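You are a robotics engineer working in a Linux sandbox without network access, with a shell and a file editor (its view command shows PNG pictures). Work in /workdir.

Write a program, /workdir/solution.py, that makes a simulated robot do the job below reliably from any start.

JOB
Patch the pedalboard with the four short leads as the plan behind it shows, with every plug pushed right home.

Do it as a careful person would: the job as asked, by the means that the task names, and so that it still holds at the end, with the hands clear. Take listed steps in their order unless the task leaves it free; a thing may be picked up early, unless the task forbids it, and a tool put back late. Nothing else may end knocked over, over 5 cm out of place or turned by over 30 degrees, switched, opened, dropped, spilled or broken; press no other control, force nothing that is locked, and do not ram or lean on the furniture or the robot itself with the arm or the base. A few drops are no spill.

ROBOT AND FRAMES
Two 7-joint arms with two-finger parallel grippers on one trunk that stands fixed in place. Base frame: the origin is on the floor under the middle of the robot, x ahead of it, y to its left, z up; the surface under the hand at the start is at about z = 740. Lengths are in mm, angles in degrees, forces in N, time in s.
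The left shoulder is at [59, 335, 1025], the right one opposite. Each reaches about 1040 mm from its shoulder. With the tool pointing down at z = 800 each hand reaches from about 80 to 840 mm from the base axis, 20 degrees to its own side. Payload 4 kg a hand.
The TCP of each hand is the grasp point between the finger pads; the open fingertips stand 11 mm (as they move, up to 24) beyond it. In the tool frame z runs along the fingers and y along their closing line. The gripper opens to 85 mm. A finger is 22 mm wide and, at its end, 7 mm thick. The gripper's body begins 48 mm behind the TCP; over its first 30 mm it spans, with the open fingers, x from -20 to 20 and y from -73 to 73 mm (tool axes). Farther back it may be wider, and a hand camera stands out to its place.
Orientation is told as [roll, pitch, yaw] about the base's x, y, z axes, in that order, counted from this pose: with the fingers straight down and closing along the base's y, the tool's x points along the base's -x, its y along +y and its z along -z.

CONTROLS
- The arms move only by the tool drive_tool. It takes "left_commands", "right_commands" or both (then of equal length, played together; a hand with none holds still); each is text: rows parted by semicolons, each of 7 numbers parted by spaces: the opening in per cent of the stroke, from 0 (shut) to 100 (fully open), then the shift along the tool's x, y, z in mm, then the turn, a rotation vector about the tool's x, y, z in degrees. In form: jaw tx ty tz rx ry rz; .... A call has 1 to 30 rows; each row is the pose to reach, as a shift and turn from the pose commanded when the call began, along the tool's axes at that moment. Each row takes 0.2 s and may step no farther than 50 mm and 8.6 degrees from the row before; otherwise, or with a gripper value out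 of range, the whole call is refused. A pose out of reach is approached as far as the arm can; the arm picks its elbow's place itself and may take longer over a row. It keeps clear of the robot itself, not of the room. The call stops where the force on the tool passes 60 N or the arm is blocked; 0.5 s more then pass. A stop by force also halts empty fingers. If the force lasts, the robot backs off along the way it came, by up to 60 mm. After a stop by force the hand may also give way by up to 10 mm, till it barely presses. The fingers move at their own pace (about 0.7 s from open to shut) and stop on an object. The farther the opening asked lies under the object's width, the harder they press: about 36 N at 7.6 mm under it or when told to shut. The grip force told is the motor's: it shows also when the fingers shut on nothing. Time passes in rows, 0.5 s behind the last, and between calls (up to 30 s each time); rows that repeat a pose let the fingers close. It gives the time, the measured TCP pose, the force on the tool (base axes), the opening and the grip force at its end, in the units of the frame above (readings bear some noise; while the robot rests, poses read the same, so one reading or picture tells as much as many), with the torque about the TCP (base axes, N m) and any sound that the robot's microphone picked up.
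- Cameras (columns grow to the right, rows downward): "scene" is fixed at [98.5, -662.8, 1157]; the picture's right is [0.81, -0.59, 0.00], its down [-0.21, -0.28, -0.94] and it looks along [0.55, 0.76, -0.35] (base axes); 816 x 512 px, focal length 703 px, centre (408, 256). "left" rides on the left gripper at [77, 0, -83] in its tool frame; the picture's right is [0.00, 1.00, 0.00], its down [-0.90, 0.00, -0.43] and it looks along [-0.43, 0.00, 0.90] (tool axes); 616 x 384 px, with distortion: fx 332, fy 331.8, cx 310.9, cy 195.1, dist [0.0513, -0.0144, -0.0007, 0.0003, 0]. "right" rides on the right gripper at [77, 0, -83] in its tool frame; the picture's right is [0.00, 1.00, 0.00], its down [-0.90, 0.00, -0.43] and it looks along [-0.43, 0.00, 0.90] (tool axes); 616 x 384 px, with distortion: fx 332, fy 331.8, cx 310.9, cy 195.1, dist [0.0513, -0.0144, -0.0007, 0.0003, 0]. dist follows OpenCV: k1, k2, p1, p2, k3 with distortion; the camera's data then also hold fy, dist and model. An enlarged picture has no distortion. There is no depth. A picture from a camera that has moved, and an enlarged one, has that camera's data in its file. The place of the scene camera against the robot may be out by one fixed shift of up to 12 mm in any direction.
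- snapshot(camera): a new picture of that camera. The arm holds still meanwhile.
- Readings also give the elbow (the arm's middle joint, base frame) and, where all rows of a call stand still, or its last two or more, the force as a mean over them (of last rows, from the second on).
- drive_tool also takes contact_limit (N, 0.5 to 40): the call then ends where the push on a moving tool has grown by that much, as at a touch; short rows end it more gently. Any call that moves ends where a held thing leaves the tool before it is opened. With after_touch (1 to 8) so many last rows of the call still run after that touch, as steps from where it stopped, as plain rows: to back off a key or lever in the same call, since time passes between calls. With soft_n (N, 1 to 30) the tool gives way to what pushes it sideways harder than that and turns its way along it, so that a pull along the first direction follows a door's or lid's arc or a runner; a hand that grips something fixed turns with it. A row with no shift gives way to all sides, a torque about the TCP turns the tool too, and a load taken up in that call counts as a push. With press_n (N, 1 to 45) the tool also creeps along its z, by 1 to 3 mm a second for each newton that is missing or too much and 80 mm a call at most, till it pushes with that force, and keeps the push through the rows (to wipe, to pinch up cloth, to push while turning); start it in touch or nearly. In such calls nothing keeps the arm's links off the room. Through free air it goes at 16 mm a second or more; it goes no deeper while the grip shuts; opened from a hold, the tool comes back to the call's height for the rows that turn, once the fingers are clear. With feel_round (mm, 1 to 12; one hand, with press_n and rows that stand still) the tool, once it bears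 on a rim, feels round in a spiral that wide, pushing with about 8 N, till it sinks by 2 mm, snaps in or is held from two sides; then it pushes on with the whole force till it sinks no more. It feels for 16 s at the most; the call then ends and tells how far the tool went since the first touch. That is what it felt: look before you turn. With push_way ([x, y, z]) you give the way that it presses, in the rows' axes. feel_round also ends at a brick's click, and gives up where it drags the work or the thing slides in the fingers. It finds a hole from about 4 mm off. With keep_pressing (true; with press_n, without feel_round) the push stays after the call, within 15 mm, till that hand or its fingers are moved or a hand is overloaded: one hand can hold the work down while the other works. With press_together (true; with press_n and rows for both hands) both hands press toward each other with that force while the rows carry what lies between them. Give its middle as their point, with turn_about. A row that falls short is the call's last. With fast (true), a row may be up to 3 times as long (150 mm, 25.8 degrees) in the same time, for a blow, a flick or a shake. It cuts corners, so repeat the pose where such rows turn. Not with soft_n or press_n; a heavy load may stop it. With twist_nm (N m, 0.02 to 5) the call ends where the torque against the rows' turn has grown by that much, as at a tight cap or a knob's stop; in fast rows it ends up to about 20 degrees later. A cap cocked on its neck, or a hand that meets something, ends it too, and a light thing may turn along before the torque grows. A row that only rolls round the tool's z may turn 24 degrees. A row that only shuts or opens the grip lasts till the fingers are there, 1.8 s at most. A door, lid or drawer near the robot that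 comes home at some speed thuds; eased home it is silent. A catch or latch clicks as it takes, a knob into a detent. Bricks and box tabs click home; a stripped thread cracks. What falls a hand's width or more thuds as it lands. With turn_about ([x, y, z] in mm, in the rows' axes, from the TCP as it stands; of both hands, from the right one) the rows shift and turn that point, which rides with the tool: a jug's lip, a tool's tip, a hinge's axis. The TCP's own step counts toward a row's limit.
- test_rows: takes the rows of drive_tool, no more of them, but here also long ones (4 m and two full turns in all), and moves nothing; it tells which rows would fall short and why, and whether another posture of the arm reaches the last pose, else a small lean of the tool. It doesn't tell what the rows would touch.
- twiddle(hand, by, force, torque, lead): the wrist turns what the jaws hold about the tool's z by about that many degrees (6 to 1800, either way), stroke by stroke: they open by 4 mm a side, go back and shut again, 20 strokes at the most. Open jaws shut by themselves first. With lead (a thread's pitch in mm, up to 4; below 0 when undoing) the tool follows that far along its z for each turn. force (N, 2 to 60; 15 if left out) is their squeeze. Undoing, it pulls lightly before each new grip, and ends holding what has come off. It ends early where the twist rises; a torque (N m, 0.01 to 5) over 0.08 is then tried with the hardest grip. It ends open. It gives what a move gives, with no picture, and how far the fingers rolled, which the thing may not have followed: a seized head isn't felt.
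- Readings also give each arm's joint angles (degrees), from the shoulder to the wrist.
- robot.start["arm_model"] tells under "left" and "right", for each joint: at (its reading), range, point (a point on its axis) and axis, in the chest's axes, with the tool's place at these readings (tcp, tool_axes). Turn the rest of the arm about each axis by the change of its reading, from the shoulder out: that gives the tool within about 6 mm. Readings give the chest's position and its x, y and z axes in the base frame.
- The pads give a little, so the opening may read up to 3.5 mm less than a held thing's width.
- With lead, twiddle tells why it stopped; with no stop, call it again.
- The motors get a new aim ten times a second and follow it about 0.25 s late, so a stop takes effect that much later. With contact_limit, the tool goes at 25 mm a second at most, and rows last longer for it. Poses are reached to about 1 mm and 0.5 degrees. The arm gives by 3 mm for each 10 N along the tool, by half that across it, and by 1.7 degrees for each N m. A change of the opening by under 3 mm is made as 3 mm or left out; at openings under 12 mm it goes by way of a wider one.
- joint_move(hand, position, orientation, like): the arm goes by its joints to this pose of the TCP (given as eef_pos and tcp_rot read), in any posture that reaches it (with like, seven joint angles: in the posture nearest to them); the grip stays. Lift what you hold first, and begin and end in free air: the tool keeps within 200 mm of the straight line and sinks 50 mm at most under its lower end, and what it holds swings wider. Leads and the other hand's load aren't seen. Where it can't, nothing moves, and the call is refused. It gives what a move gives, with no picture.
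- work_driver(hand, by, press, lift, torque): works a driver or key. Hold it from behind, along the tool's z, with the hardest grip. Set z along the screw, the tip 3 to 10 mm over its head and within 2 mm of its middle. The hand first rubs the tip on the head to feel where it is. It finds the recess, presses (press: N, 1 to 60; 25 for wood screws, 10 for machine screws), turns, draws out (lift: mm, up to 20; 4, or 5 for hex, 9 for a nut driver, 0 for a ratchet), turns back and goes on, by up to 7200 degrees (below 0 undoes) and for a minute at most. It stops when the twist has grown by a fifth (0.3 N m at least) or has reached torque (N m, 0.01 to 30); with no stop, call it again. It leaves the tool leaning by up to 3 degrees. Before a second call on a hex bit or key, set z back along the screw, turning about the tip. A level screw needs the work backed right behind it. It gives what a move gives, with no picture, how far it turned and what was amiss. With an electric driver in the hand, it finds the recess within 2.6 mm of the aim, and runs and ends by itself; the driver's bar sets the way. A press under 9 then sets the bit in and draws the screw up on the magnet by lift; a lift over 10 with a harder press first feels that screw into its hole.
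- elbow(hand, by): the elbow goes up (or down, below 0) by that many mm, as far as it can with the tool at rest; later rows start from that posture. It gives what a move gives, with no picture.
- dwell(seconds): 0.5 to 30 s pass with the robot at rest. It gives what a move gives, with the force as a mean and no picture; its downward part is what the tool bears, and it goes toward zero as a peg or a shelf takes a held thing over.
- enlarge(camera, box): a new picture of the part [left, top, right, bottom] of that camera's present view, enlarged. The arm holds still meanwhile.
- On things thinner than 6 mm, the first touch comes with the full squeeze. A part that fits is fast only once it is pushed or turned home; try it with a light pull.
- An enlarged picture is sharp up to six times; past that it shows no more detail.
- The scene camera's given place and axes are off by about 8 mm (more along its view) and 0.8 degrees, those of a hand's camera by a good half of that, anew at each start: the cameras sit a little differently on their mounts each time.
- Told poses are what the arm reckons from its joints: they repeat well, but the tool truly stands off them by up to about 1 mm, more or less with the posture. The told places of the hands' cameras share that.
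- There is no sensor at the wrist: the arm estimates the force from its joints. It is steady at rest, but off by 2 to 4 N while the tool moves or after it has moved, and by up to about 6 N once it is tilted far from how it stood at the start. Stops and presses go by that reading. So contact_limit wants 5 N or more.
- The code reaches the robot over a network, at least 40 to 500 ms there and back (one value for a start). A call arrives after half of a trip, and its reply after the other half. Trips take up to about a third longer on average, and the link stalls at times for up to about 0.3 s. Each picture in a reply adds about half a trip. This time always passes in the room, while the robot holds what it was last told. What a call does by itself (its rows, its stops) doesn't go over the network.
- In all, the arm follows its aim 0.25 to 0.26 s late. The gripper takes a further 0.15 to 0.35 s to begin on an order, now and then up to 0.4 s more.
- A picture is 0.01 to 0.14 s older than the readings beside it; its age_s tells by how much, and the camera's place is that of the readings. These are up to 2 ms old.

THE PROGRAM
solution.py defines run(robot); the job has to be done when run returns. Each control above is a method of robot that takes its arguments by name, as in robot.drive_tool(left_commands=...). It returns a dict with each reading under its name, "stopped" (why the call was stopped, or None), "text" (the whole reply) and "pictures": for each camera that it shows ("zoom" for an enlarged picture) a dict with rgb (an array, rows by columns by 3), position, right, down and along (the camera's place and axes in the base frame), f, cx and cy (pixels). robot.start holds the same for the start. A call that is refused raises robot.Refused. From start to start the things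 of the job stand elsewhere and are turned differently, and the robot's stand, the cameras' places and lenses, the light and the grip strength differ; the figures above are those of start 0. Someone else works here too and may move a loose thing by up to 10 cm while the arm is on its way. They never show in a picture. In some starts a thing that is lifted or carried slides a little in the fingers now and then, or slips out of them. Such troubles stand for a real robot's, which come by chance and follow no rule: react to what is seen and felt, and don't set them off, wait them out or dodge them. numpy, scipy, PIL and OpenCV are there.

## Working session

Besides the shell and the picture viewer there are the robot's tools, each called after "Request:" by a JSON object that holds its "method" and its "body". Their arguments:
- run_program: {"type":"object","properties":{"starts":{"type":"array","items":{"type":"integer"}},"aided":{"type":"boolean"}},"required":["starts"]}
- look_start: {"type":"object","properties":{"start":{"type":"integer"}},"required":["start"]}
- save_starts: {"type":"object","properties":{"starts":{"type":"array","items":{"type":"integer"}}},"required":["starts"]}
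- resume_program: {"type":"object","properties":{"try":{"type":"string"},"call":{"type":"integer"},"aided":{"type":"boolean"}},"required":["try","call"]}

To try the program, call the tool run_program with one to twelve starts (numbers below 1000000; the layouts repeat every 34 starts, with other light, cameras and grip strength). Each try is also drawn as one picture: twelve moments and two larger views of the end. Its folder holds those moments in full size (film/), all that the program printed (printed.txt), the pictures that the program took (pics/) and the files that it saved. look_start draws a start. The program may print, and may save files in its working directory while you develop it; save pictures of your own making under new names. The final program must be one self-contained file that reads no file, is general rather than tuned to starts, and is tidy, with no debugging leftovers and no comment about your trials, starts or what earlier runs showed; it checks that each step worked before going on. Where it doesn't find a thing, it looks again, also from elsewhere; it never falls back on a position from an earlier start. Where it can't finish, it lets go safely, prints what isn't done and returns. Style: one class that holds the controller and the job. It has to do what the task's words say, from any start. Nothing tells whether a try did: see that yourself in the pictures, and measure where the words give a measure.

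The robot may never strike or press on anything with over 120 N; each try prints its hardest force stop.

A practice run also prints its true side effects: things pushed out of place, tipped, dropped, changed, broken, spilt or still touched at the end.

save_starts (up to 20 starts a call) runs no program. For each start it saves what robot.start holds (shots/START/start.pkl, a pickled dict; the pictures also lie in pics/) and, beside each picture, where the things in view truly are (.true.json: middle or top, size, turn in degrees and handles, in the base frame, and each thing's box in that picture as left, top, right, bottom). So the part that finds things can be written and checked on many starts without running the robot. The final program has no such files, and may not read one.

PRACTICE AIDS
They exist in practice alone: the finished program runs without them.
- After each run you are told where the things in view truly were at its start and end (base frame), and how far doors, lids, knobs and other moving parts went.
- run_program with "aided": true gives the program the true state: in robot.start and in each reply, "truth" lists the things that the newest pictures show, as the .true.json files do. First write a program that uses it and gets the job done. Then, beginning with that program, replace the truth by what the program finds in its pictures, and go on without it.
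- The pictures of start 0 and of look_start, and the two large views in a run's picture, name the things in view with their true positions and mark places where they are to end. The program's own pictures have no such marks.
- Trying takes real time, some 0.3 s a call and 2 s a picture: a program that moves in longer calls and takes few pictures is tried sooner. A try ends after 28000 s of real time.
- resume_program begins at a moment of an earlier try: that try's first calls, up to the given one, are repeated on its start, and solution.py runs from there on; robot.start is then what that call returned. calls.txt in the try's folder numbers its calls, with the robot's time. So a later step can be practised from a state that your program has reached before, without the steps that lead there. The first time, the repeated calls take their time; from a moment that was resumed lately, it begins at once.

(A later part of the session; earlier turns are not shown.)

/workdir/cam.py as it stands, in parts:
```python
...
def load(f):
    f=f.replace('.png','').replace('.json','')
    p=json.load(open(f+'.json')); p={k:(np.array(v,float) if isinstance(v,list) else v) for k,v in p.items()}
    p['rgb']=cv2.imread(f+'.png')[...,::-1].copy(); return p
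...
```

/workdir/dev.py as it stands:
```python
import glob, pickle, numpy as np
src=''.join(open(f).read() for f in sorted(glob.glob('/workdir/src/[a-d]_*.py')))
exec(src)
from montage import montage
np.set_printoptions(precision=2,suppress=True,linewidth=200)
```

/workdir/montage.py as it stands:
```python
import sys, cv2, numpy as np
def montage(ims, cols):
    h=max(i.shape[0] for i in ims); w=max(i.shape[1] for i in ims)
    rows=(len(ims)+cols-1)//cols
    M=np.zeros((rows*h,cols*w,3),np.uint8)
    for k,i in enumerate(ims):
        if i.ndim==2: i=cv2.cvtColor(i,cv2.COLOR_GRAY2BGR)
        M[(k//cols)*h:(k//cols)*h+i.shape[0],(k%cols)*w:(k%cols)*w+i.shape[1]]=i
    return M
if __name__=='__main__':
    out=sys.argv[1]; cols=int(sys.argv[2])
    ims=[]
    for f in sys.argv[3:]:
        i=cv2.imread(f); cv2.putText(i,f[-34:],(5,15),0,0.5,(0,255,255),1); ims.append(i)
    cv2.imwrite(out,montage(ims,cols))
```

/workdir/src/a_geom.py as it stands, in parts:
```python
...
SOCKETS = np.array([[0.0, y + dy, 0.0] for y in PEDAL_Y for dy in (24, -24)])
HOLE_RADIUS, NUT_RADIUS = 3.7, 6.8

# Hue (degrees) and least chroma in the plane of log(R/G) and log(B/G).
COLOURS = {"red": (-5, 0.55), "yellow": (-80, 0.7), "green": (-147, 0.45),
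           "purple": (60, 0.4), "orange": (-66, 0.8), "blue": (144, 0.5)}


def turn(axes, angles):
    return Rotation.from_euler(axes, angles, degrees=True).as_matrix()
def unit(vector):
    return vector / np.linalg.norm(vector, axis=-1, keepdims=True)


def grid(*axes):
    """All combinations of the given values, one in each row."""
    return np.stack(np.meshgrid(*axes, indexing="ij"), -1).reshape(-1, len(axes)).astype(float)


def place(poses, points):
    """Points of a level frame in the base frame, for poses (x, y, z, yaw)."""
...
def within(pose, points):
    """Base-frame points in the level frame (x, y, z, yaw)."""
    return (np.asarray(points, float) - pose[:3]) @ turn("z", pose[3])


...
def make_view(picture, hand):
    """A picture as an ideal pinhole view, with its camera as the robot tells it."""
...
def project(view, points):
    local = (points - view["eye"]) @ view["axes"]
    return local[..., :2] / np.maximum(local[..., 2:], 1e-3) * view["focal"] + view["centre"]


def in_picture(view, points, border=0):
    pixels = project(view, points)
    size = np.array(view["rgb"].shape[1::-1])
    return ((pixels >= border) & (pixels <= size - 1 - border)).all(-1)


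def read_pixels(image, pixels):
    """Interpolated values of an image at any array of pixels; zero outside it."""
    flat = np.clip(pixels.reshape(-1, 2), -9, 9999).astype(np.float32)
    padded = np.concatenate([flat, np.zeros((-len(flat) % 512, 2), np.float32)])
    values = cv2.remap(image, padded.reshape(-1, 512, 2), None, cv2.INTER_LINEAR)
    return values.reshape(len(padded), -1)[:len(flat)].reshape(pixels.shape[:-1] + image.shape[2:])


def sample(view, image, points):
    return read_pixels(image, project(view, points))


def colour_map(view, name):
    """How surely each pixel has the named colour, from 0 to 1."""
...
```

View /workdir/v/a.png

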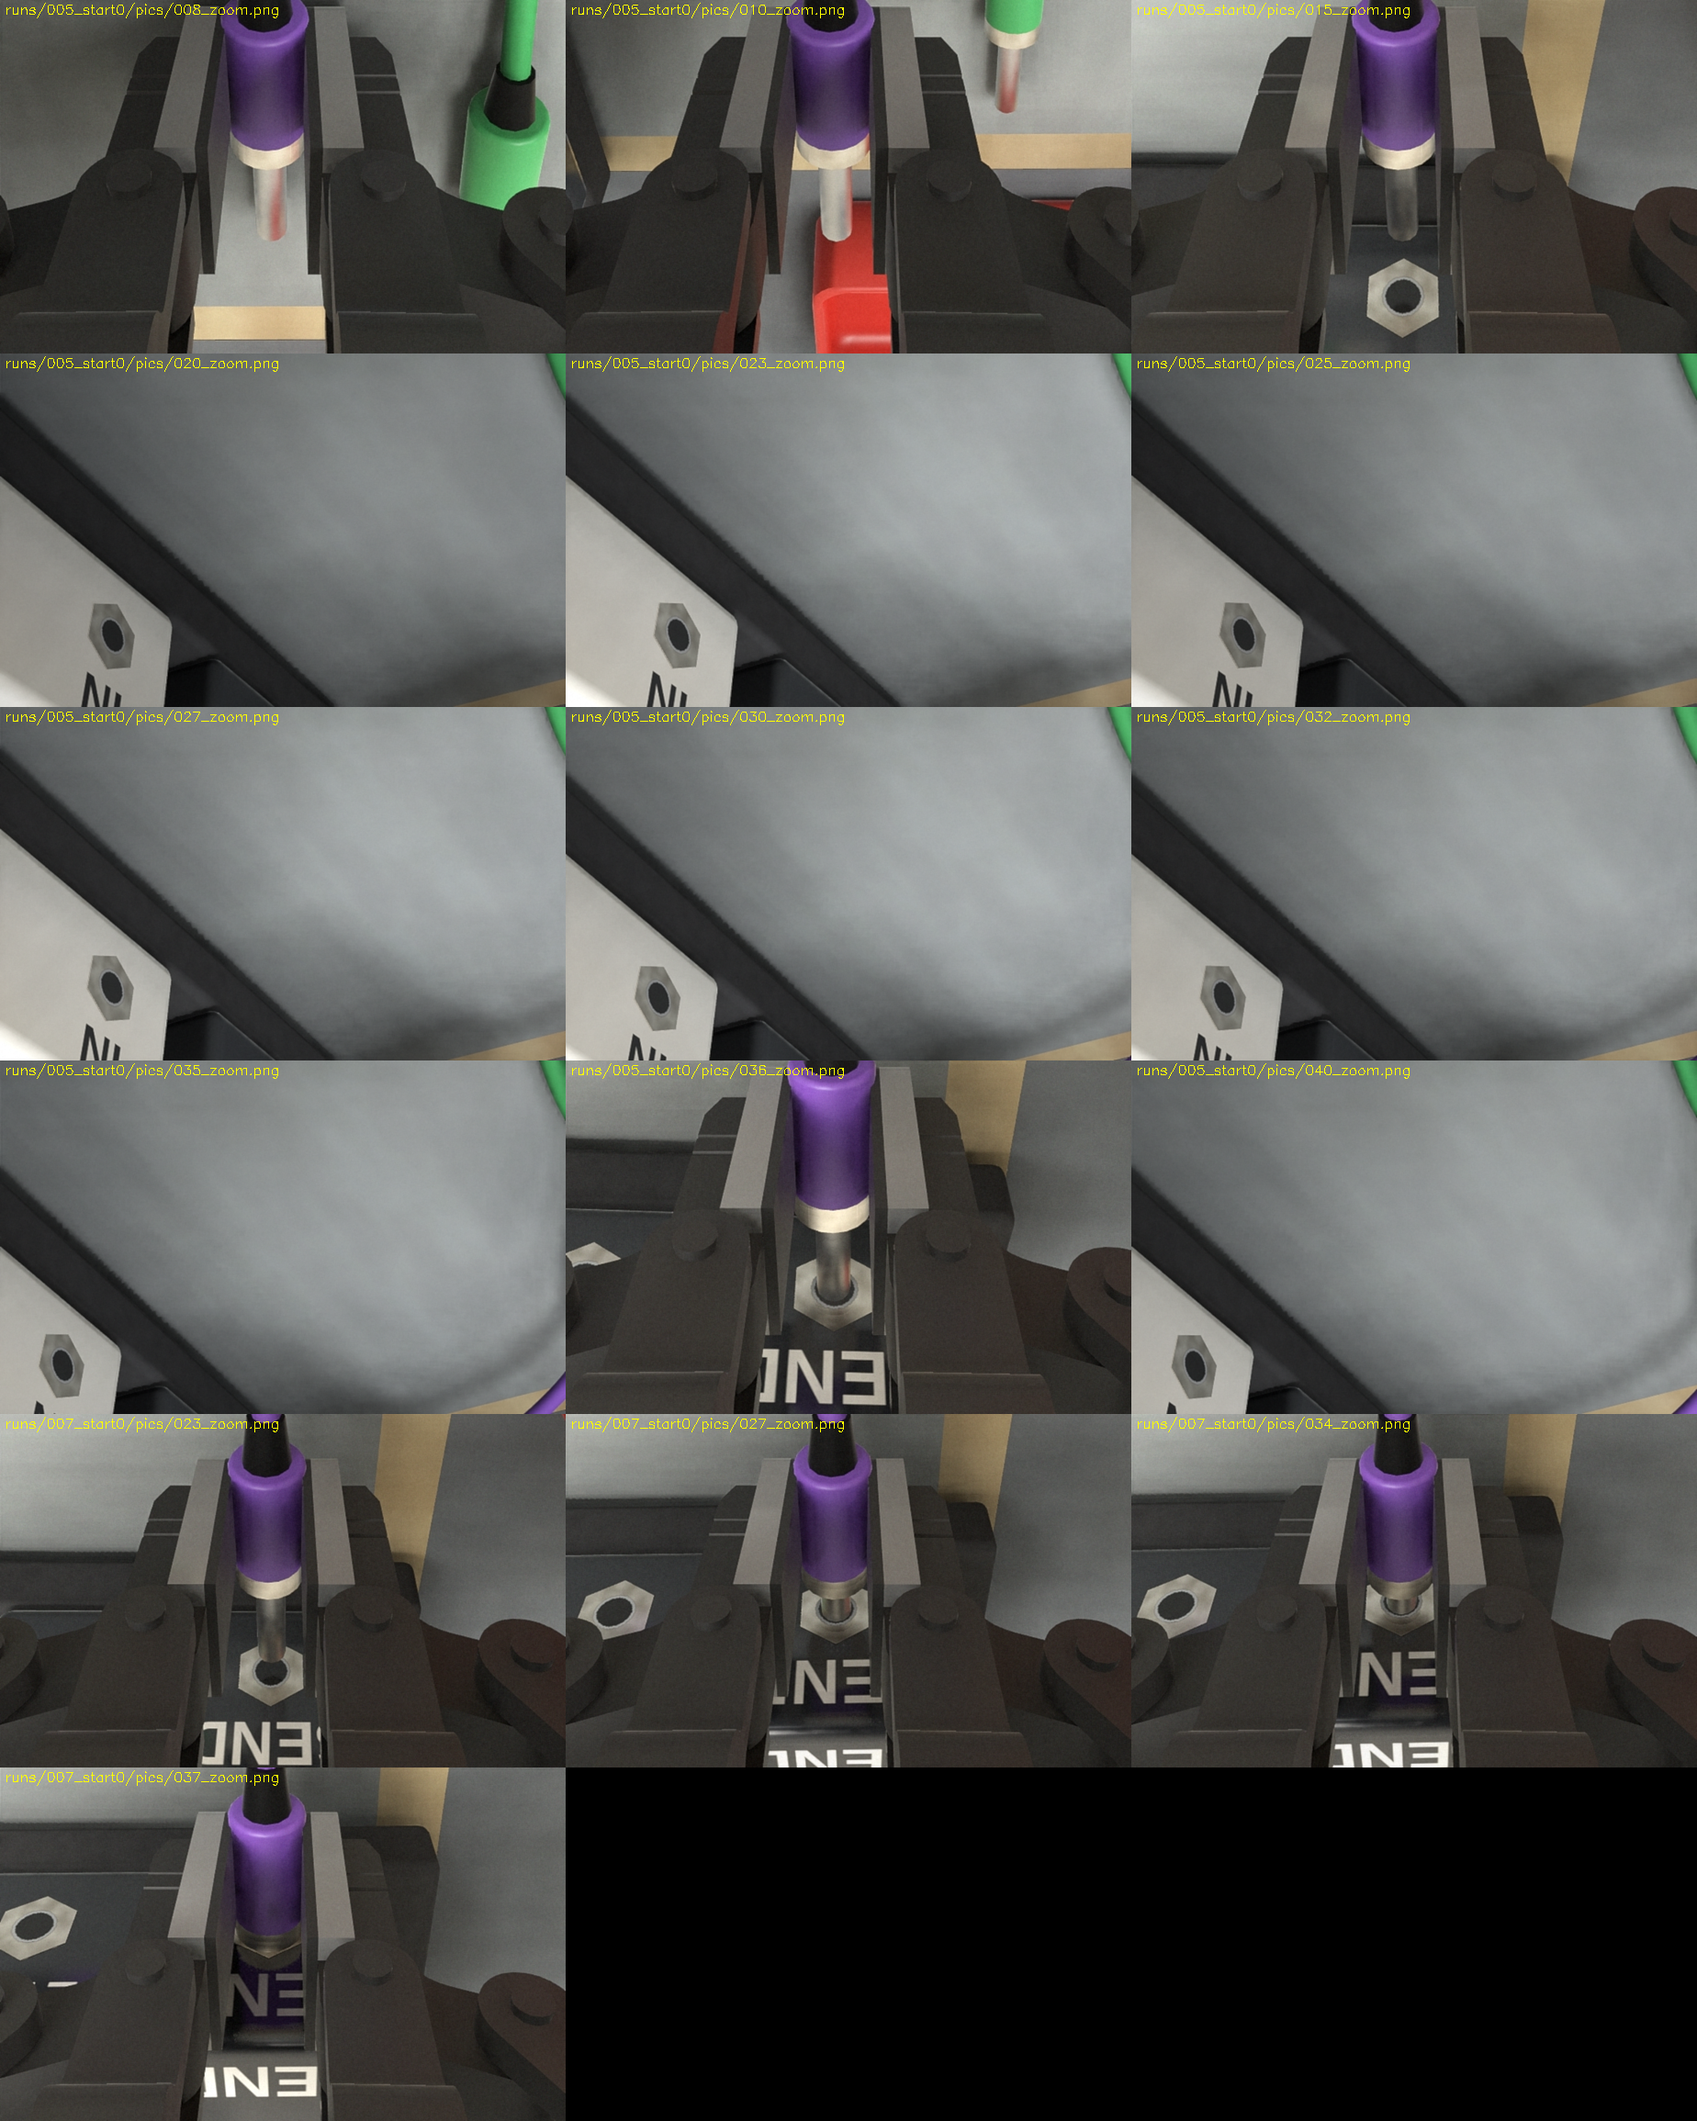

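```bash
cd /workdir && cat > t1.py <<'EOF'
from dev import *
import json
ims=[]
for s in range(34):
    st=pickle.load(open(f'shots/{s}/start.pkl','rb'))
    T={}
    for c in ('scene','left','right'):
        j=json.load(open(f'shots/{s}/pics/000_{c}.true.json'))
        for t in (j['things'] if isinstance(j,dict) else j): T[(t['name'],tuple(t['centre']))]=t
    bd=[t for t in T.values() if t['name']=='pedalboard'][0]
    face=bd['centre'][0]-70
    pl=sorted([(t['name'][0],int(t['centre'][0]-face),int(t['centre'][1]-bd['centre'][1])) for t in T.values() if 'jack plug' in t['name']])
    print(s,face,bd['centre'][1],bd['yaw'],' '.join('%s%d,%d'%p for p in pl))
    if s<12:
        xs=np.arange(200,900,2.);ys=np.arange(-500,500,2.)
        P=grid(xs[::-1],ys[::-1],[740])
        out=0
        im=np.zeros((len(xs),len(ys),3),'f')
        for h in ('left','right'):
            v=make_view(st['pictures'][h],h); a=sample(v,v['rgb'],P).reshape(im.shape); im=np.maximum(im,a)
        im=im.clip(0,255).astype('u1')[...,::-1].copy()
        for x in (250,300,350): cv2.line(im,(0,int((900-x)/2)),(30,int((900-x)/2)),(0,255,255),1)
        ims.append(im)
cv2.imwrite('v/a.png',montage(ims,4))
EOF
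python3 t1.py
```

```text
Traceback (most recent call last):
  File "/workdir/t1.py", line 10, in <module>
    bd=[t for t in T.values() if t['name']=='pedalboard'][0]
       ~~~~~~~~~~~~~~~~~~~~~~~~~~~~~~~~~~~~~~~~~~~~~~~~~~^^^
IndexError: list index out of range
```

View /workdir/v/a.png

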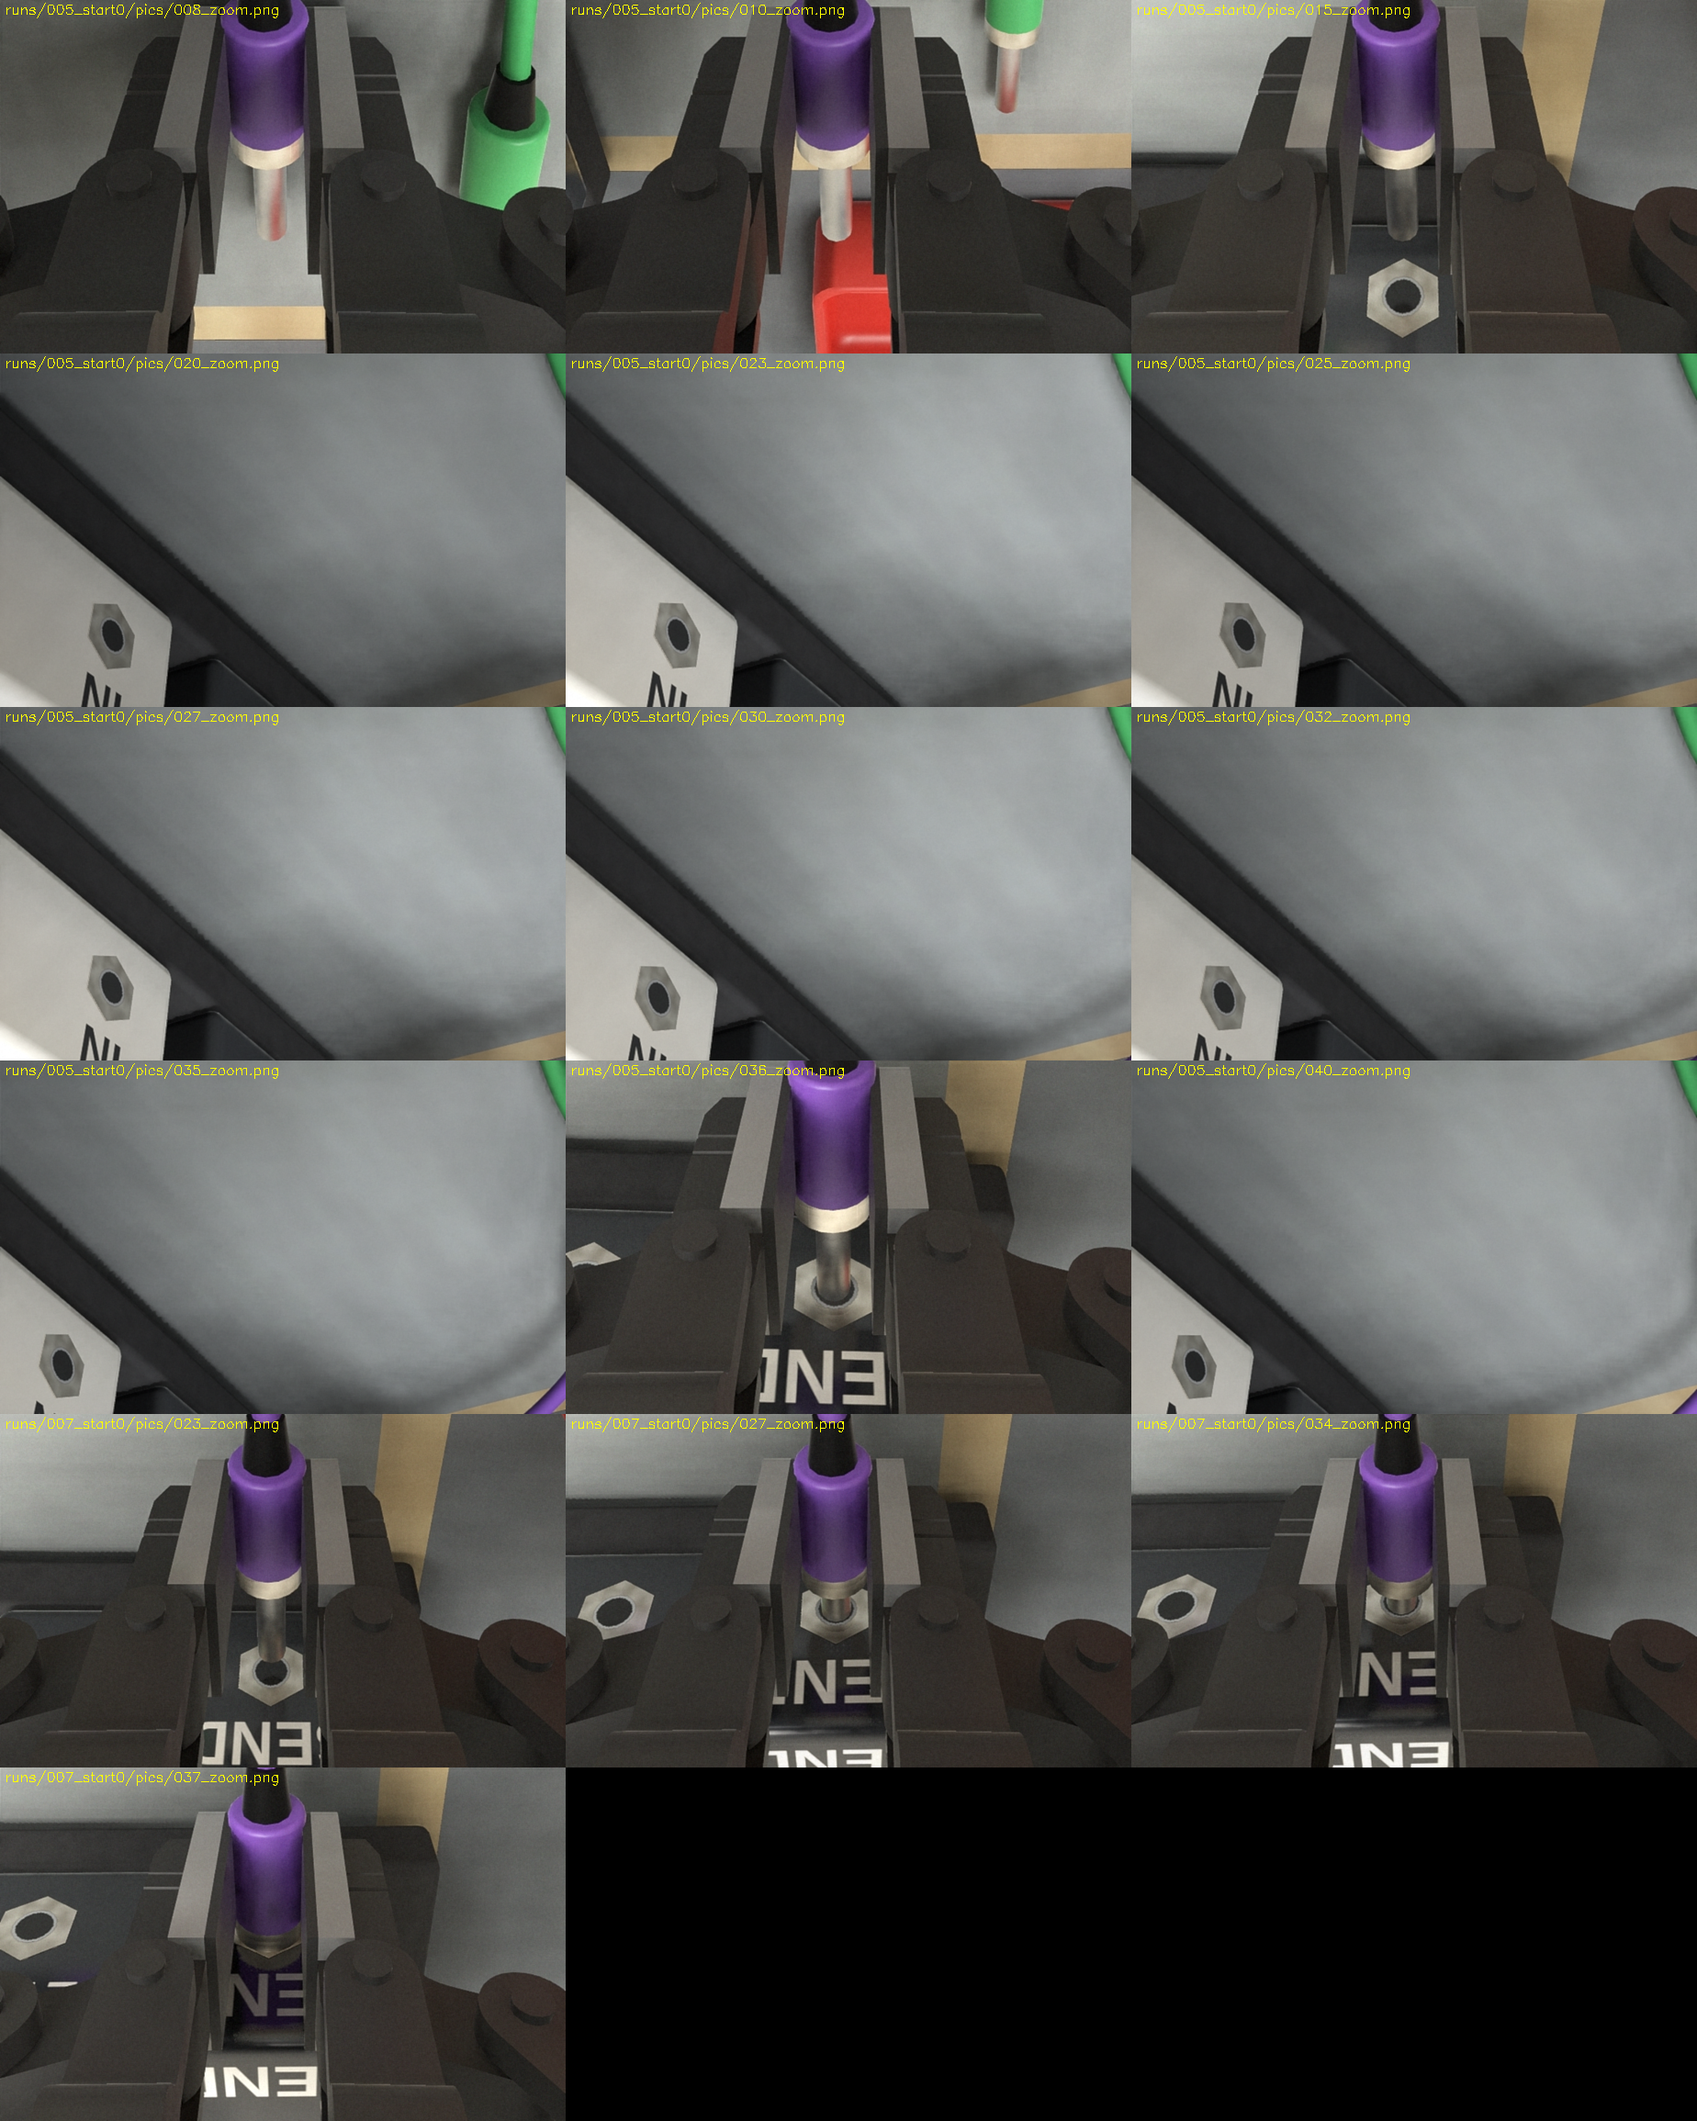

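```bash
cd /workdir && python3 -c "
import json
for c in ('scene','left','right'):
    j=json.load(open(f'shots/0/pics/000_{c}.true.json'))
    print(c,type(j), list(j) if isinstance(j,dict) else '')
    for t in (j['things'] if isinstance(j,dict) else j): print('  ',t['name'],t['centre'])
print(j['things'][0])
"; python3 -c "
import pickle
b,d=pickle.load(open('/workdir/runs/008_start9/data.pkl','rb'));print(b); print([t for t in d[2][4] if 'purple' in t['name']])"
```

```text
scene <class 'dict'> ['time_s', 'things']
   red patch lead [460.0, 33.0, 743.0]
   red jack plug [454.0, 239.0, 747.0]
   red jack plug [467.0, -174.0, 747.0]
   yellow patch lead [509.0, -8.0, 743.0]
   yellow jack plug [502.0, 199.0, 747.0]
   yellow jack plug [516.0, -215.0, 747.0]
   green patch lead [572.0, -16.0, 743.0]
   green jack plug [559.0, 191.0, 747.0]
   green jack plug [584.0, -222.0, 747.0]
   purple patch lead [615.0, -39.0, 743.0]
   purple jack plug [603.0, 168.0, 747.0]
   purple jack plug [627.0, -246.0, 747.0]
   red scrap tray [548.0, 320.0, 756.0]
   green blade switch [483.0, -345.0, 763.0]
   cream switch tip [458.0, -410.0, 748.0]
   blue shielding can [525.0, 515.0, 841.0]
left <class 'dict'> ['time_s', 'things']
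   red patch lead [460.0, 33.0, 743.0]
   red jack plug [454.0, 239.0, 747.0]
   red jack plug [467.0, -174.0, 747.0]
   yellow patch lead [509.0, -8.0, 743.0]
   yellow jack plug [502.0, 199.0, 747.0]
   yellow jack plug [516.0, -215.0, 747.0]
   green patch lead [572.0, -16.0, 743.0]
   green jack plug [559.0, 191.0, 747.0]
   green jack plug [584.0, -222.0, 747.0]
   purple patch lead [615.0, -39.0, 743.0]
   purple jack plug [603.0, 168.0, 747.0]
   purple jack plug [627.0, -246.0, 747.0]
   red scrap tray [548.0, 320.0, 756.0]
   green blade switch [483.0, -345.0, 763.0]
   cream switch tip [458.0, -410.0, 748.0]
   blue shielding can [525.0, 515.0, 841.0]
right <class 'dict'> ['time_s', 'things']
   red patch lead [460.0, 33.0, 743.0]
   red jack plug [454.0, 239.0, 747.0]
   red jack plug [467.0, -174.0, 747.0]
   yellow patch lead [509.0, -8.0, 743.0]
   yellow jack plug [502.0, 199.0, 747.0]
   yellow jack plug [516.0, -215.0, 747.0]
   green patch lead [572.0, -16.0, 743.0]
   green jack plug [559.0, 191.0, 747.0]
   green jack plug [584.0, -222.0, 747.0]
   purple patch lead [615.0, -39.0, 743.0]
   purple jack plug [603.0, 168.0, 747.0]
   purple jack plug [627.0, -246.0, 747.0]
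   red scrap tray [548.0, 320.0, 756.0]
   green blade switch [483.0, -345.0, 763.0]
   cream switch tip [458.0, -410.0, 748.0]
   blue shielding can [525.0, 515.0, 841.0]
{'name': 'red patch lead', 'centre': [460.0, 33.0, 743.0], 'corners': [[455.0, 207.0, 747.0], [466.0, -141.0, 747.0], [466.0, -141.0, 747.0], [455.0, 207.0, 747.0]], 'top_z': 747.0, 'box': [369, 47, 632, 75]}
{'name': 'pedalboard', 'centre': [725.0, 2.0, 781.0], 'size': [470.0, 140.0, 82.0], 'yaw': -90.0, 'tilt': 0, 'foot_top_z': [740.0, 822.0]}
[{'name': 'purple patch lead', 'centre': [632.0, -20.0, 743.0], 'corners': [[631.0, 154.0, 747.0], [632.0, -194.0, 747.0], [632.0, -194.0, 747.0], [631.0, 154.0, 747.0]], 'top_z': 747.0}, {'name': 'purple jack plug', 'centre': [631.0, 187.0, 747.0], 'size': [14.0, 14.0, 70.0], 'yaw': 174.0, 'tilt': 90, 'foot_top_z': [740.0, 754.0]}, {'name': 'purple jack plug', 'centre': [632.0, -227.0, 747.0], 'size': [14.0, 14.0, 70.0], 'yaw': 3.0, 'tilt': 90, 'foot_top_z': [740.0, 754.0]}]
```

```bash
cd /workdir && cat >> src/b_board.py <<'EOF'

def pedal_score(views, poses, margin):
    """How well the blue and the orange pedal fill their outlines, for many board poses."""
    half, front, top = PEDAL_HALF_WIDTH, PEDAL_FOOT, PEDAL_TOP
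    across, deep = np.linspace(-half + margin, half - margin, 5), np.linspace(8, 110, 5)
    inside = np.concatenate([grid([0], across, [front + margin, top - margin]),
                             grid(deep, [margin - half, half - margin], [top])])
    outside = np.concatenate([grid([-margin], across, [front - margin]),
                              grid([PEDAL_DEPTH + 2 * margin], across, [top]),
                              grid(deep, [-half - margin, half + margin], [top])])
    score = np.zeros(len(poses))
    for view in views:
        for colour, y in (("blue", PEDAL_Y[2]), ("orange", PEDAL_Y[3])):
            image = colour_map(view, colour)
            score += sample(view, image, place(poses, inside + [0, y, 0])).mean(1)
            score -= sample(view, image, place(poses, outside + [0, y, 0])).mean(1)
    return score


def find_board(views, height):
    """The board's rough pose from its coloured pedals, or None."""
    poses = grid(np.arange(450, 900, 12), np.arange(-330, 330, 12), [height], np.arange(-16, 17, 8))
    for step in (8, 4, 2):
        best = poses[pedal_score(views, poses, step + 2).argmax()]
        shifts = np.arange(-4, 5) * step / 2
        poses = best + grid(shifts, shifts, [0], shifts / 3)
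    score = pedal_score(views, poses, 3)
    return poses[score > score.max() - 0.03].mean(0) if score.max() > 0.7 else None
EOF
cat > t1.py <<'EOF'
from dev import *
import json,time
ims=[]
for s in (9,12,14,33):
    bd,data=pickle.load(open(f'runs/008_start{s}/data.pkl','rb'))
    vs=[make_view(d[2],d[1]) for d in data]
    t=time.time()
    print(s,bd['centre'],bd['yaw'],find_board(vs[:2],780.),time.time()-t,find_board(vs[2:3],780.),find_board(vs[8:9],780.),find_board(vs[14:15],780.))
for s in range(34):
    st=pickle.load(open(f'shots/{s}/start.pkl','rb'))
    T={}
    for c in ('scene','left','right'):
        j=json.load(open(f'shots/{s}/pics/000_{c}.true.json'))
        for t in j['things']: T[(t['name'],tuple(t['centre']))]=t
    vs=[make_view(st['pictures'][h],h) for h in ('left','right','scene')]
    b=find_board(vs[:2],780.); b2=find_board(vs[2:],780.)
    if b is None: print(s,None,b2); continue
    pl=sorted([(t['name'][0],*within(b,t['centre'])[:2]) for t in T.values() if 'jack plug' in t['name']])
    print(s,b.round(),None if b2 is None else (b2-b).round(),' '.join('%s%d,%d'%p for p in pl if p[0] in 'pr'))
    if s<12:
        xs=np.arange(200,900,2.);ys=np.arange(-500,500,2.)
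        P=grid(xs[::-1],ys[::-1],[740])
        im=np.zeros((len(xs),len(ys),3),'f')
        for v in vs[:2]:
            a=sample(v,v['rgb'],P).reshape(im.shape); im=np.maximum(im,a)
        im=im.clip(0,255).astype('u1')[...,::-1].copy()
        for x in (250,300,350): cv2.line(im,(0,int((900-x)/2)),(30,int((900-x)/2)),(0,255,255),1)
        ims.append(im)
cv2.imwrite('v/b.png',montage(ims,4))
EOF
python3 t1.py
```

```text
9 [725.0, 2.0, 781.0] -90.0 [652.71   2.14 780.    -0.71] 0.17873072624206543 [649.43   5.71 780.    -0.05] [644.56   0.44 780.     8.22] [653.5    2.67 780.     0.06]
12 [746.0, 28.0, 781.0] -91.0 [678.8   27.   780.    -1.13] 0.1849820613861084 [694.8   29.8  780.    -1.27] [676.36  28.82 780.    -0.45] [678.6   26.6  780.    -1.27]
14 [750.0, -114.0, 781.0] -91.0 [ 687.86 -114.57  780.     -0.9 ] 0.15923261642456055 [ 702.89 -112.33  780.     -1.74] [ 680.25 -112.5   780.     -0.46] [ 690.33 -114.33  780.     -1.44]
33 [778.0, 82.0, 781.0] -91.0 [706.88  84.75 780.     0.25] 0.1618025302886963 [708.25  85.75 780.    -1.17] [708.11  85.   780.    -0.18] [709.    87.5  780.    -0.83]
0 [674.  25. 780.  -1.] [17. 17.  0.  2.] p-73,141 p-42,-271 r-223,210 r-203,-202
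1 [674.  15. 780.   0.] [  8. -43.   0.   0.] p-61,-233 p-54,180 r-207,162 r-185,-251
2 [717.  36. 780.   0.] [14.  4.  0. -0.] p-49,-250 p-45,163 r-222,-219 r-207,194
3 [662.  86. 780.   1.] [34. 34.  0. -3.] p-36,-253 p-27,160 r-208,-208 r-204,205
4 [718.  34. 780.   2.] [ 7. 21.  0. -1.] p-51,-245 p-37,167 r-211,-246 r-210,167
5 [ 722. -103.  780.   -3.] [ 23. -31.   0.   0.] p-61,-225 p-55,188 r-237,179 r-203,-232
6 [668.  -1. 780.  -1.] None p-36,243 p-29,-170 r-186,219 r-177,-194
7 [711. -26. 780.   3.] [19. 12.  0.  0.] p-50,-110 p20,297 r-219,-186 r-176,225
8 [678.  11. 780.   3.] [-17. -12.   0.   1.] p-63,-221 p-43,192 r-214,-192 r-178,219
9 [653.   3. 780.  -0.] [-19. -39.   0.   2.] p-23,184 p-19,-229 r-191,169 r-189,-244
10 [675.   9. 780.  -2.] [31. -1.  0. -2.] p-39,168 p-36,-245 r-266,158 r-182,-247
11 [ 715. -118.  780.    3.] [13.  2.  0. -1.] p-50,-192 p-27,220 r-250,203 r-188,-205
12 [678.  25. 780.  -0.] [16. -3.  0. -2.] p-67,-155 p-33,256 r-233,224 r-194,-187
13 [714. -69. 780.   2.] [26. -1.  0.  0.] p-45,-228 p-26,184 r-210,-241 r-185,171
14 [ 686. -116.  780.   -0.] None p-75,-76 p20,326 r-257,255 r-207,-154
15 [663.  -2. 780.  -1.] [-9. -8.  0. -1.] p-52,184 p-36,-229 r-240,-195 r-177,213
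16 [687.   8. 780.   1.] [-34. -36.   0.  -0.] p-44,-108 p-24,305 r-236,-248 r-216,164
17 [660.   3. 780.  -1.] [22. 11.  0. -0.] p-51,-189 p-42,223 r-191,252 r-187,-161
18 [716. -44. 780.  -2.] None p-31,206 p-30,-207 r-228,156 r-211,-257
19 [721.  -3. 780.  -1.] [11. 17.  0.  1.] p-62,-99 p-7,311 r-250,-218 r-196,191
20 [675.  -8. 780.   0.] [-6. -3.  0. -1.] p-67,220 p-45,-192 r-184,-229 r-171,183
21 [688. -31. 780.   2.] [-6.  1.  0. -1.] p-60,-216 p-55,197 r-232,-245 r-211,167
22 [661.  38. 780.   1.] [ 16. -19.   0.   0.] p-42,-263 p-40,150 r-228,216 r-181,-194
23 [676.   1. 780.  -3.] [37.  5.  0.  2.] p-61,218 p-38,-193 r-200,201 r-167,-211
24 [681. -70. 780.  -2.] [ 9. 13.  0.  1.] p-55,159 p-40,-254 r-270,133 r-173,-269
25 [670.   7. 780.  -1.] [-12.  -8.   0.   0.] p-59,194 p-34,-218 r-188,-255 r-171,158
26 [679.   2. 780.  -3.] [ 21. -10.   0.   2.] p-67,181 p-34,-231 r-204,186 r-190,-227
27 [676.  -7. 780.   1.] [19. -6.  0.  3.] p-63,212 p-54,-200 r-224,213 r-222,-201
28 [676. -10. 780.  -3.] [-4. -1.  0.  1.] p-53,227 p-38,-186 r-205,-239 r-193,174
29 [681. -37. 780.  -0.] [14. -1.  0.  1.] p-53,177 p-37,-236 r-196,174 r-175,-239
30 [686. -47. 780.   0.] [-6.  5.  0.  1.] p-64,213 p-62,-200 r-235,239 r-189,-172
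31 [675.  -3. 780.  -4.] [-1.  0.  0.  1.] p-63,213 p-37,-199 r-239,-200 r-195,210
32 [671.  33. 780.  -3.] [ 19. -19.   0.  -0.] p-64,233 p-50,-180 r-245,212 r-169,-194
33 [710.  87. 780.  -0.] [23. -7.  0.  0.] p-35,-198 p-31,215 r-199,199 r-173,-213
```

View /workdir/v/b.png

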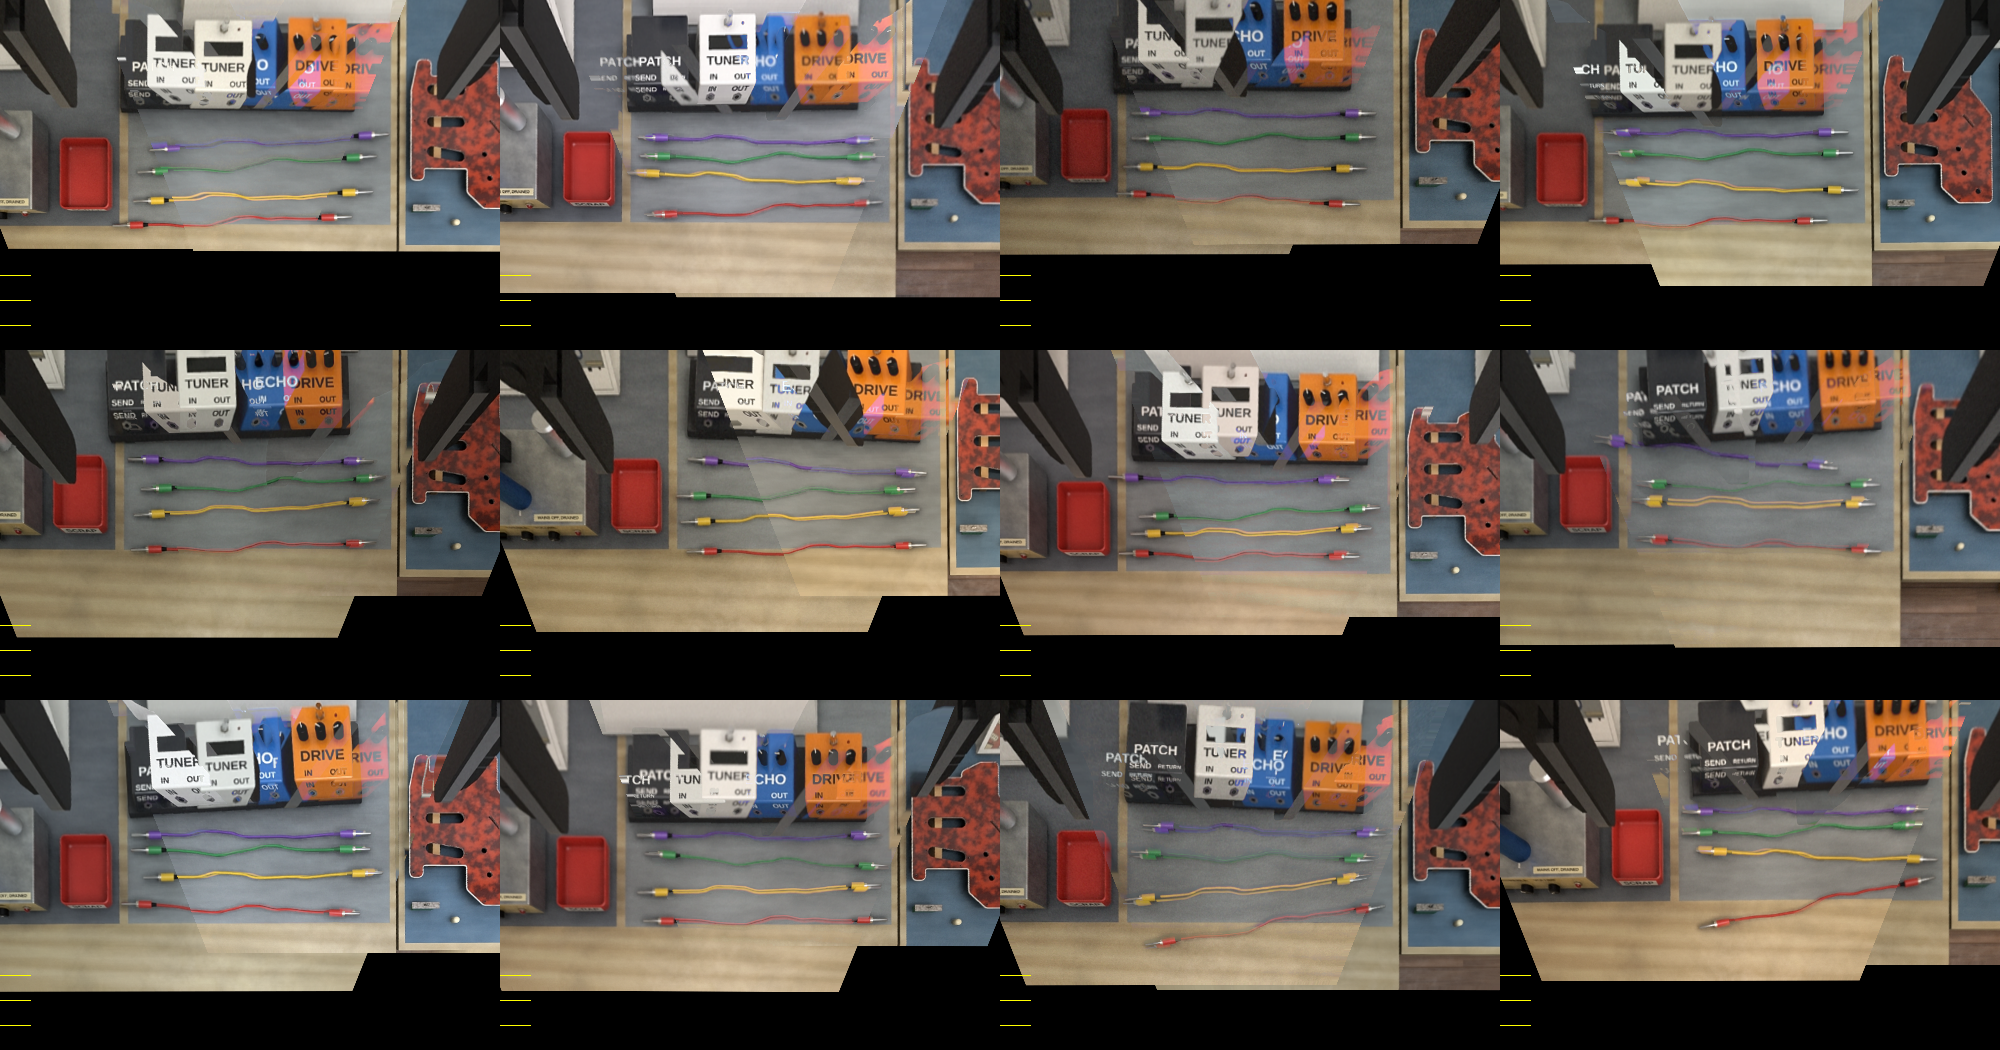

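```bash
cd /workdir && cat > src/c_plug.py <<'EOF'

# ---------------------------------------------------------------- plugs

def on_plug(view, middles, axes, marks):
    """Pixels of marks (along, radius, angle from the camera's side) on many plugs."""
    middles, axes = np.atleast_2d(middles)[:, None], np.atleast_2d(axes)[:, None]
    beside = unit(np.cross(axes, view["eye"] - middles))
    facing = np.cross(beside, axes)
    along, radius, angle = marks[:, :1], marks[:, 1:2], np.radians(marks[:, 2:])
    return project(view, middles + along * axes + radius * (np.cos(angle) * facing + np.sin(angle) * beside))


def heading_axis(heading):
    heading = np.radians(heading)
    return np.stack([np.cos(heading), np.sin(heading), 0 * heading], -1)


def plug_score(view, colour, middles, axes):
    """How well plugs at these places match the picture: about 1 at best."""
    def mean(image, *marks):
        return read_pixels(image, on_plug(view, middles, axes, grid(*marks))).mean(1)

    tint, light = colour_map(view, colour), brightness(view)
    along, round_it = np.linspace(-11, 11, 6), [-45, 0, 45]
    barrel = mean(tint, along, [BARREL_RADIUS], [-55, -25, 25, 55])
    flanks = mean(tint, along, [BARREL_RADIUS + 2], [-90, 90])
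    ends = (mean(tint, [14.5, 16.5], [BARREL_RADIUS], round_it) + mean(tint, [-17, -19], [4], round_it)) / 2
    cable = mean(tint, [-27, -31], [0], [0]) - mean(tint, [27, 35], [0], [0])
    boot = mean(light, [15, 16], [BARREL_RADIUS], round_it) - mean(light, [-17, -19], [4], round_it)
    return 0.7 * (barrel - flanks - 0.6 * ends) + 0.15 * cable + 0.15 * np.clip(boot, -1, 1)


def fit_lying_plug(view, colour, middle):
    """Score and pose (x, y, z, heading) of the plug that lies about there."""
    poses = np.append(middle, 0) + grid([-4, 0, 4], [-4, 0, 4], [0], np.arange(-180, 180, 12))
    for step in (1.6, 0.6, 0.25):
        score = plug_score(view, colour, poses[:, :3], heading_axis(poses[:, 3]))
        shifts = np.arange(-3, 4) * step
        poses = poses[score.argmax()] + grid(shifts, shifts, [0], shifts * 3)
    score = plug_score(view, colour, poses[:, :3], heading_axis(poses[:, 3]))
    return score.max(), poses[score > score.max() - 0.01].mean(0)


def find_plugs(view, colour, table):
    """Scores and poses of all that looks like a plug of this colour on the table."""
    step = 1.5
    xs, ys = np.arange(150, 900, step), np.arange(-600, 600, step)
    points = grid(xs, ys, [table + BARREL_RADIUS]).reshape(len(xs), len(ys), 3)
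    tint = (sample(view, colour_map(view, colour), points) > 0.5).astype(np.uint8)
    depth = cv2.distanceTransform(tint, cv2.DIST_L2, 5) * step
    count, labels, stats, middles = cv2.connectedComponentsWithStats((depth > 4.5).astype(np.uint8))
    found = []
    for label in range(1, count):
        if 30 < stats[label, cv2.CC_STAT_AREA] * step ** 2 < 700:
            column, row = middles[label].round().astype(int)
            score, pose = fit_lying_plug(view, colour, points[row, column])
            if score > PLUG_SCORE and in_picture(view, place(pose, [[-20, 0, 0], [18, 0, 0]])).all():
                found.append((score, pose))
    return found
EOF
python3 - <<'EOF'
import re
p='/workdir/src/a_geom.py'; s=open(p).read()
s=s.replace('''HOLE_RADIUS, NUT_RADIUS = 3.7, 6.8
''','''HOLE_RADIUS, NUT_RADIUS = 3.7, 6.8

# A plug's frame lies in the middle of its barrel, with x toward the tip.
BARREL_RADIUS, PIN_RADIUS = 7.0, 3.2
BOOT_END, BARREL_END, SHOULDER, TIP = -22.5, 12.5, 17.5, 47.5
CABLE_LENGTH = 348.0
PLUG_SCORE = 0.3
''')
s=s.rstrip('\n')+'''


def brightness(view):
    if "light" not in view["maps"]:
        view["maps"]["light"] = np.log(cv2.GaussianBlur(view["rgb"].mean(2), (0, 0), 0.7) + 8)
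    return view["maps"]["light"]

'''
open(p,'w').write(s)
EOF
cat > t2.py <<'EOF'
from dev import *
import json,time
good=[];bad=[];miss=[]
t0=time.time()
for s in range(40):
    st=pickle.load(open(f'shots/{s}/start.pkl','rb'))
    T={}
    for c in ('scene','left','right'):
        j=json.load(open(f'shots/{s}/pics/000_{c}.true.json'))
        for t in j['things']: T[(t['name'],tuple(t['centre']))]=t
    vs=[make_view(st['pictures'][h],h) for h in ('left','right')]
    for c in ('red','yellow','green','purple'):
        tp=[np.array(t['centre']) for t in T.values() if t['name']==c+' jack plug']
        cor=[np.array(t['corners'][:2]) for t in T.values() if t['name']==c+' patch lead'][0]
        seen=set()
        for v in vs:
            for sc,p in find_plugs(v,c,740.):
                q=place(p,[12.5,0,0])[0]; d=[np.linalg.norm(q-t) for t in tp]; k=int(np.argmin(d))
                if d[k]<22:
                    b=cor[np.linalg.norm(cor-tp[k],axis=1).argmin()]; h=np.degrees(np.arctan2(*(tp[k]-b)[1::-1]))
                    good.append((s,c,sc,d[k],(p[3]-h+180)%360-180)); 
                    if sc>.5: seen.add(k)
                else: bad.append((s,c,v['hand'],round(sc,2),p.round()))
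        for k in range(len(tp)):
            if k not in seen: miss.append((s,c,tp[k]))
print(time.time()-t0)
for c in ('red','yellow','green','purple'):
    g=np.array([x[2:] for x in good if x[1]==c]); print(c,len(g),np.percentile(g[:,0],[0,5,25,50,100]),np.percentile(g[:,1],[50,100]),np.percentile(abs(g[:,2]),[50,90,100]))
print(len(bad),sorted(bad,key=lambda b:-b[3])[:15]); print(miss)
print([g for g in good if abs(g[4])>15])
EOF
python3 t2.py
```

```text
21.178534507751465
red 96 [0.77 0.9  0.93 0.95 1.  ] [ 4.65 16.51] [0.52 1.64 4.18]
yellow 108 [0.6  0.67 0.75 0.82 0.94] [ 5.19 15.98] [1.6  2.89 4.77]
green 119 [0.77 0.85 0.89 0.91 0.99] [ 5.48 16.96] [1.27 2.55 3.87]
purple 122 [0.71 0.83 0.9  0.93 0.99] [ 5.68 16.45] [1.46 2.98 4.12]
164 [(14, 'red', 'right', np.float32(0.6), array([ 746., -525.,  747.,  -10.])), (7, 'yellow', 'right', np.float32(0.51), array([ 894., -235.,  747.,   -2.])), (32, 'red', 'right', np.float32(0.51), array([ 572., -308.,  747., -163.])), (8, 'red', 'right', np.float32(0.49), array([ 577., -368.,  747.,   81.])), (9, 'red', 'right', np.float32(0.49), array([ 573., -363.,  747., -167.])), (20, 'red', 'right', np.float32(0.49), array([ 753., -338.,  747.,  -15.])), (27, 'red', 'right', np.float32(0.49), array([ 575., -362.,  747., -161.])), (31, 'red', 'right', np.float32(0.49), array([ 580., -363.,  747., -164.])), (33, 'red', 'right', np.float32(0.48), array([ 628., -266.,  747.,   77.])), (39, 'red', 'right', np.float32(0.48), array([ 632., -478.,  747.,   78.])), (0, 'red', 'right', np.float32(0.47), array([ 571., -369.,  747.,   80.])), (2, 'red', 'right', np.float32(0.47), array([ 627., -380.,  747.,   78.])), (4, 'red', 'right', np.float32(0.47), array([ 625., -364.,  747., -166.])), (18, 'yellow', 'left', np.float32(0.47), array([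 858., -285.,  747.,  -97.])), (23, 'red', 'right', np.float32(0.47), array([ 574., -371.,  747.,   80.]))]
[(14, 'red', array([431., 142., 747.]))]
[]
```

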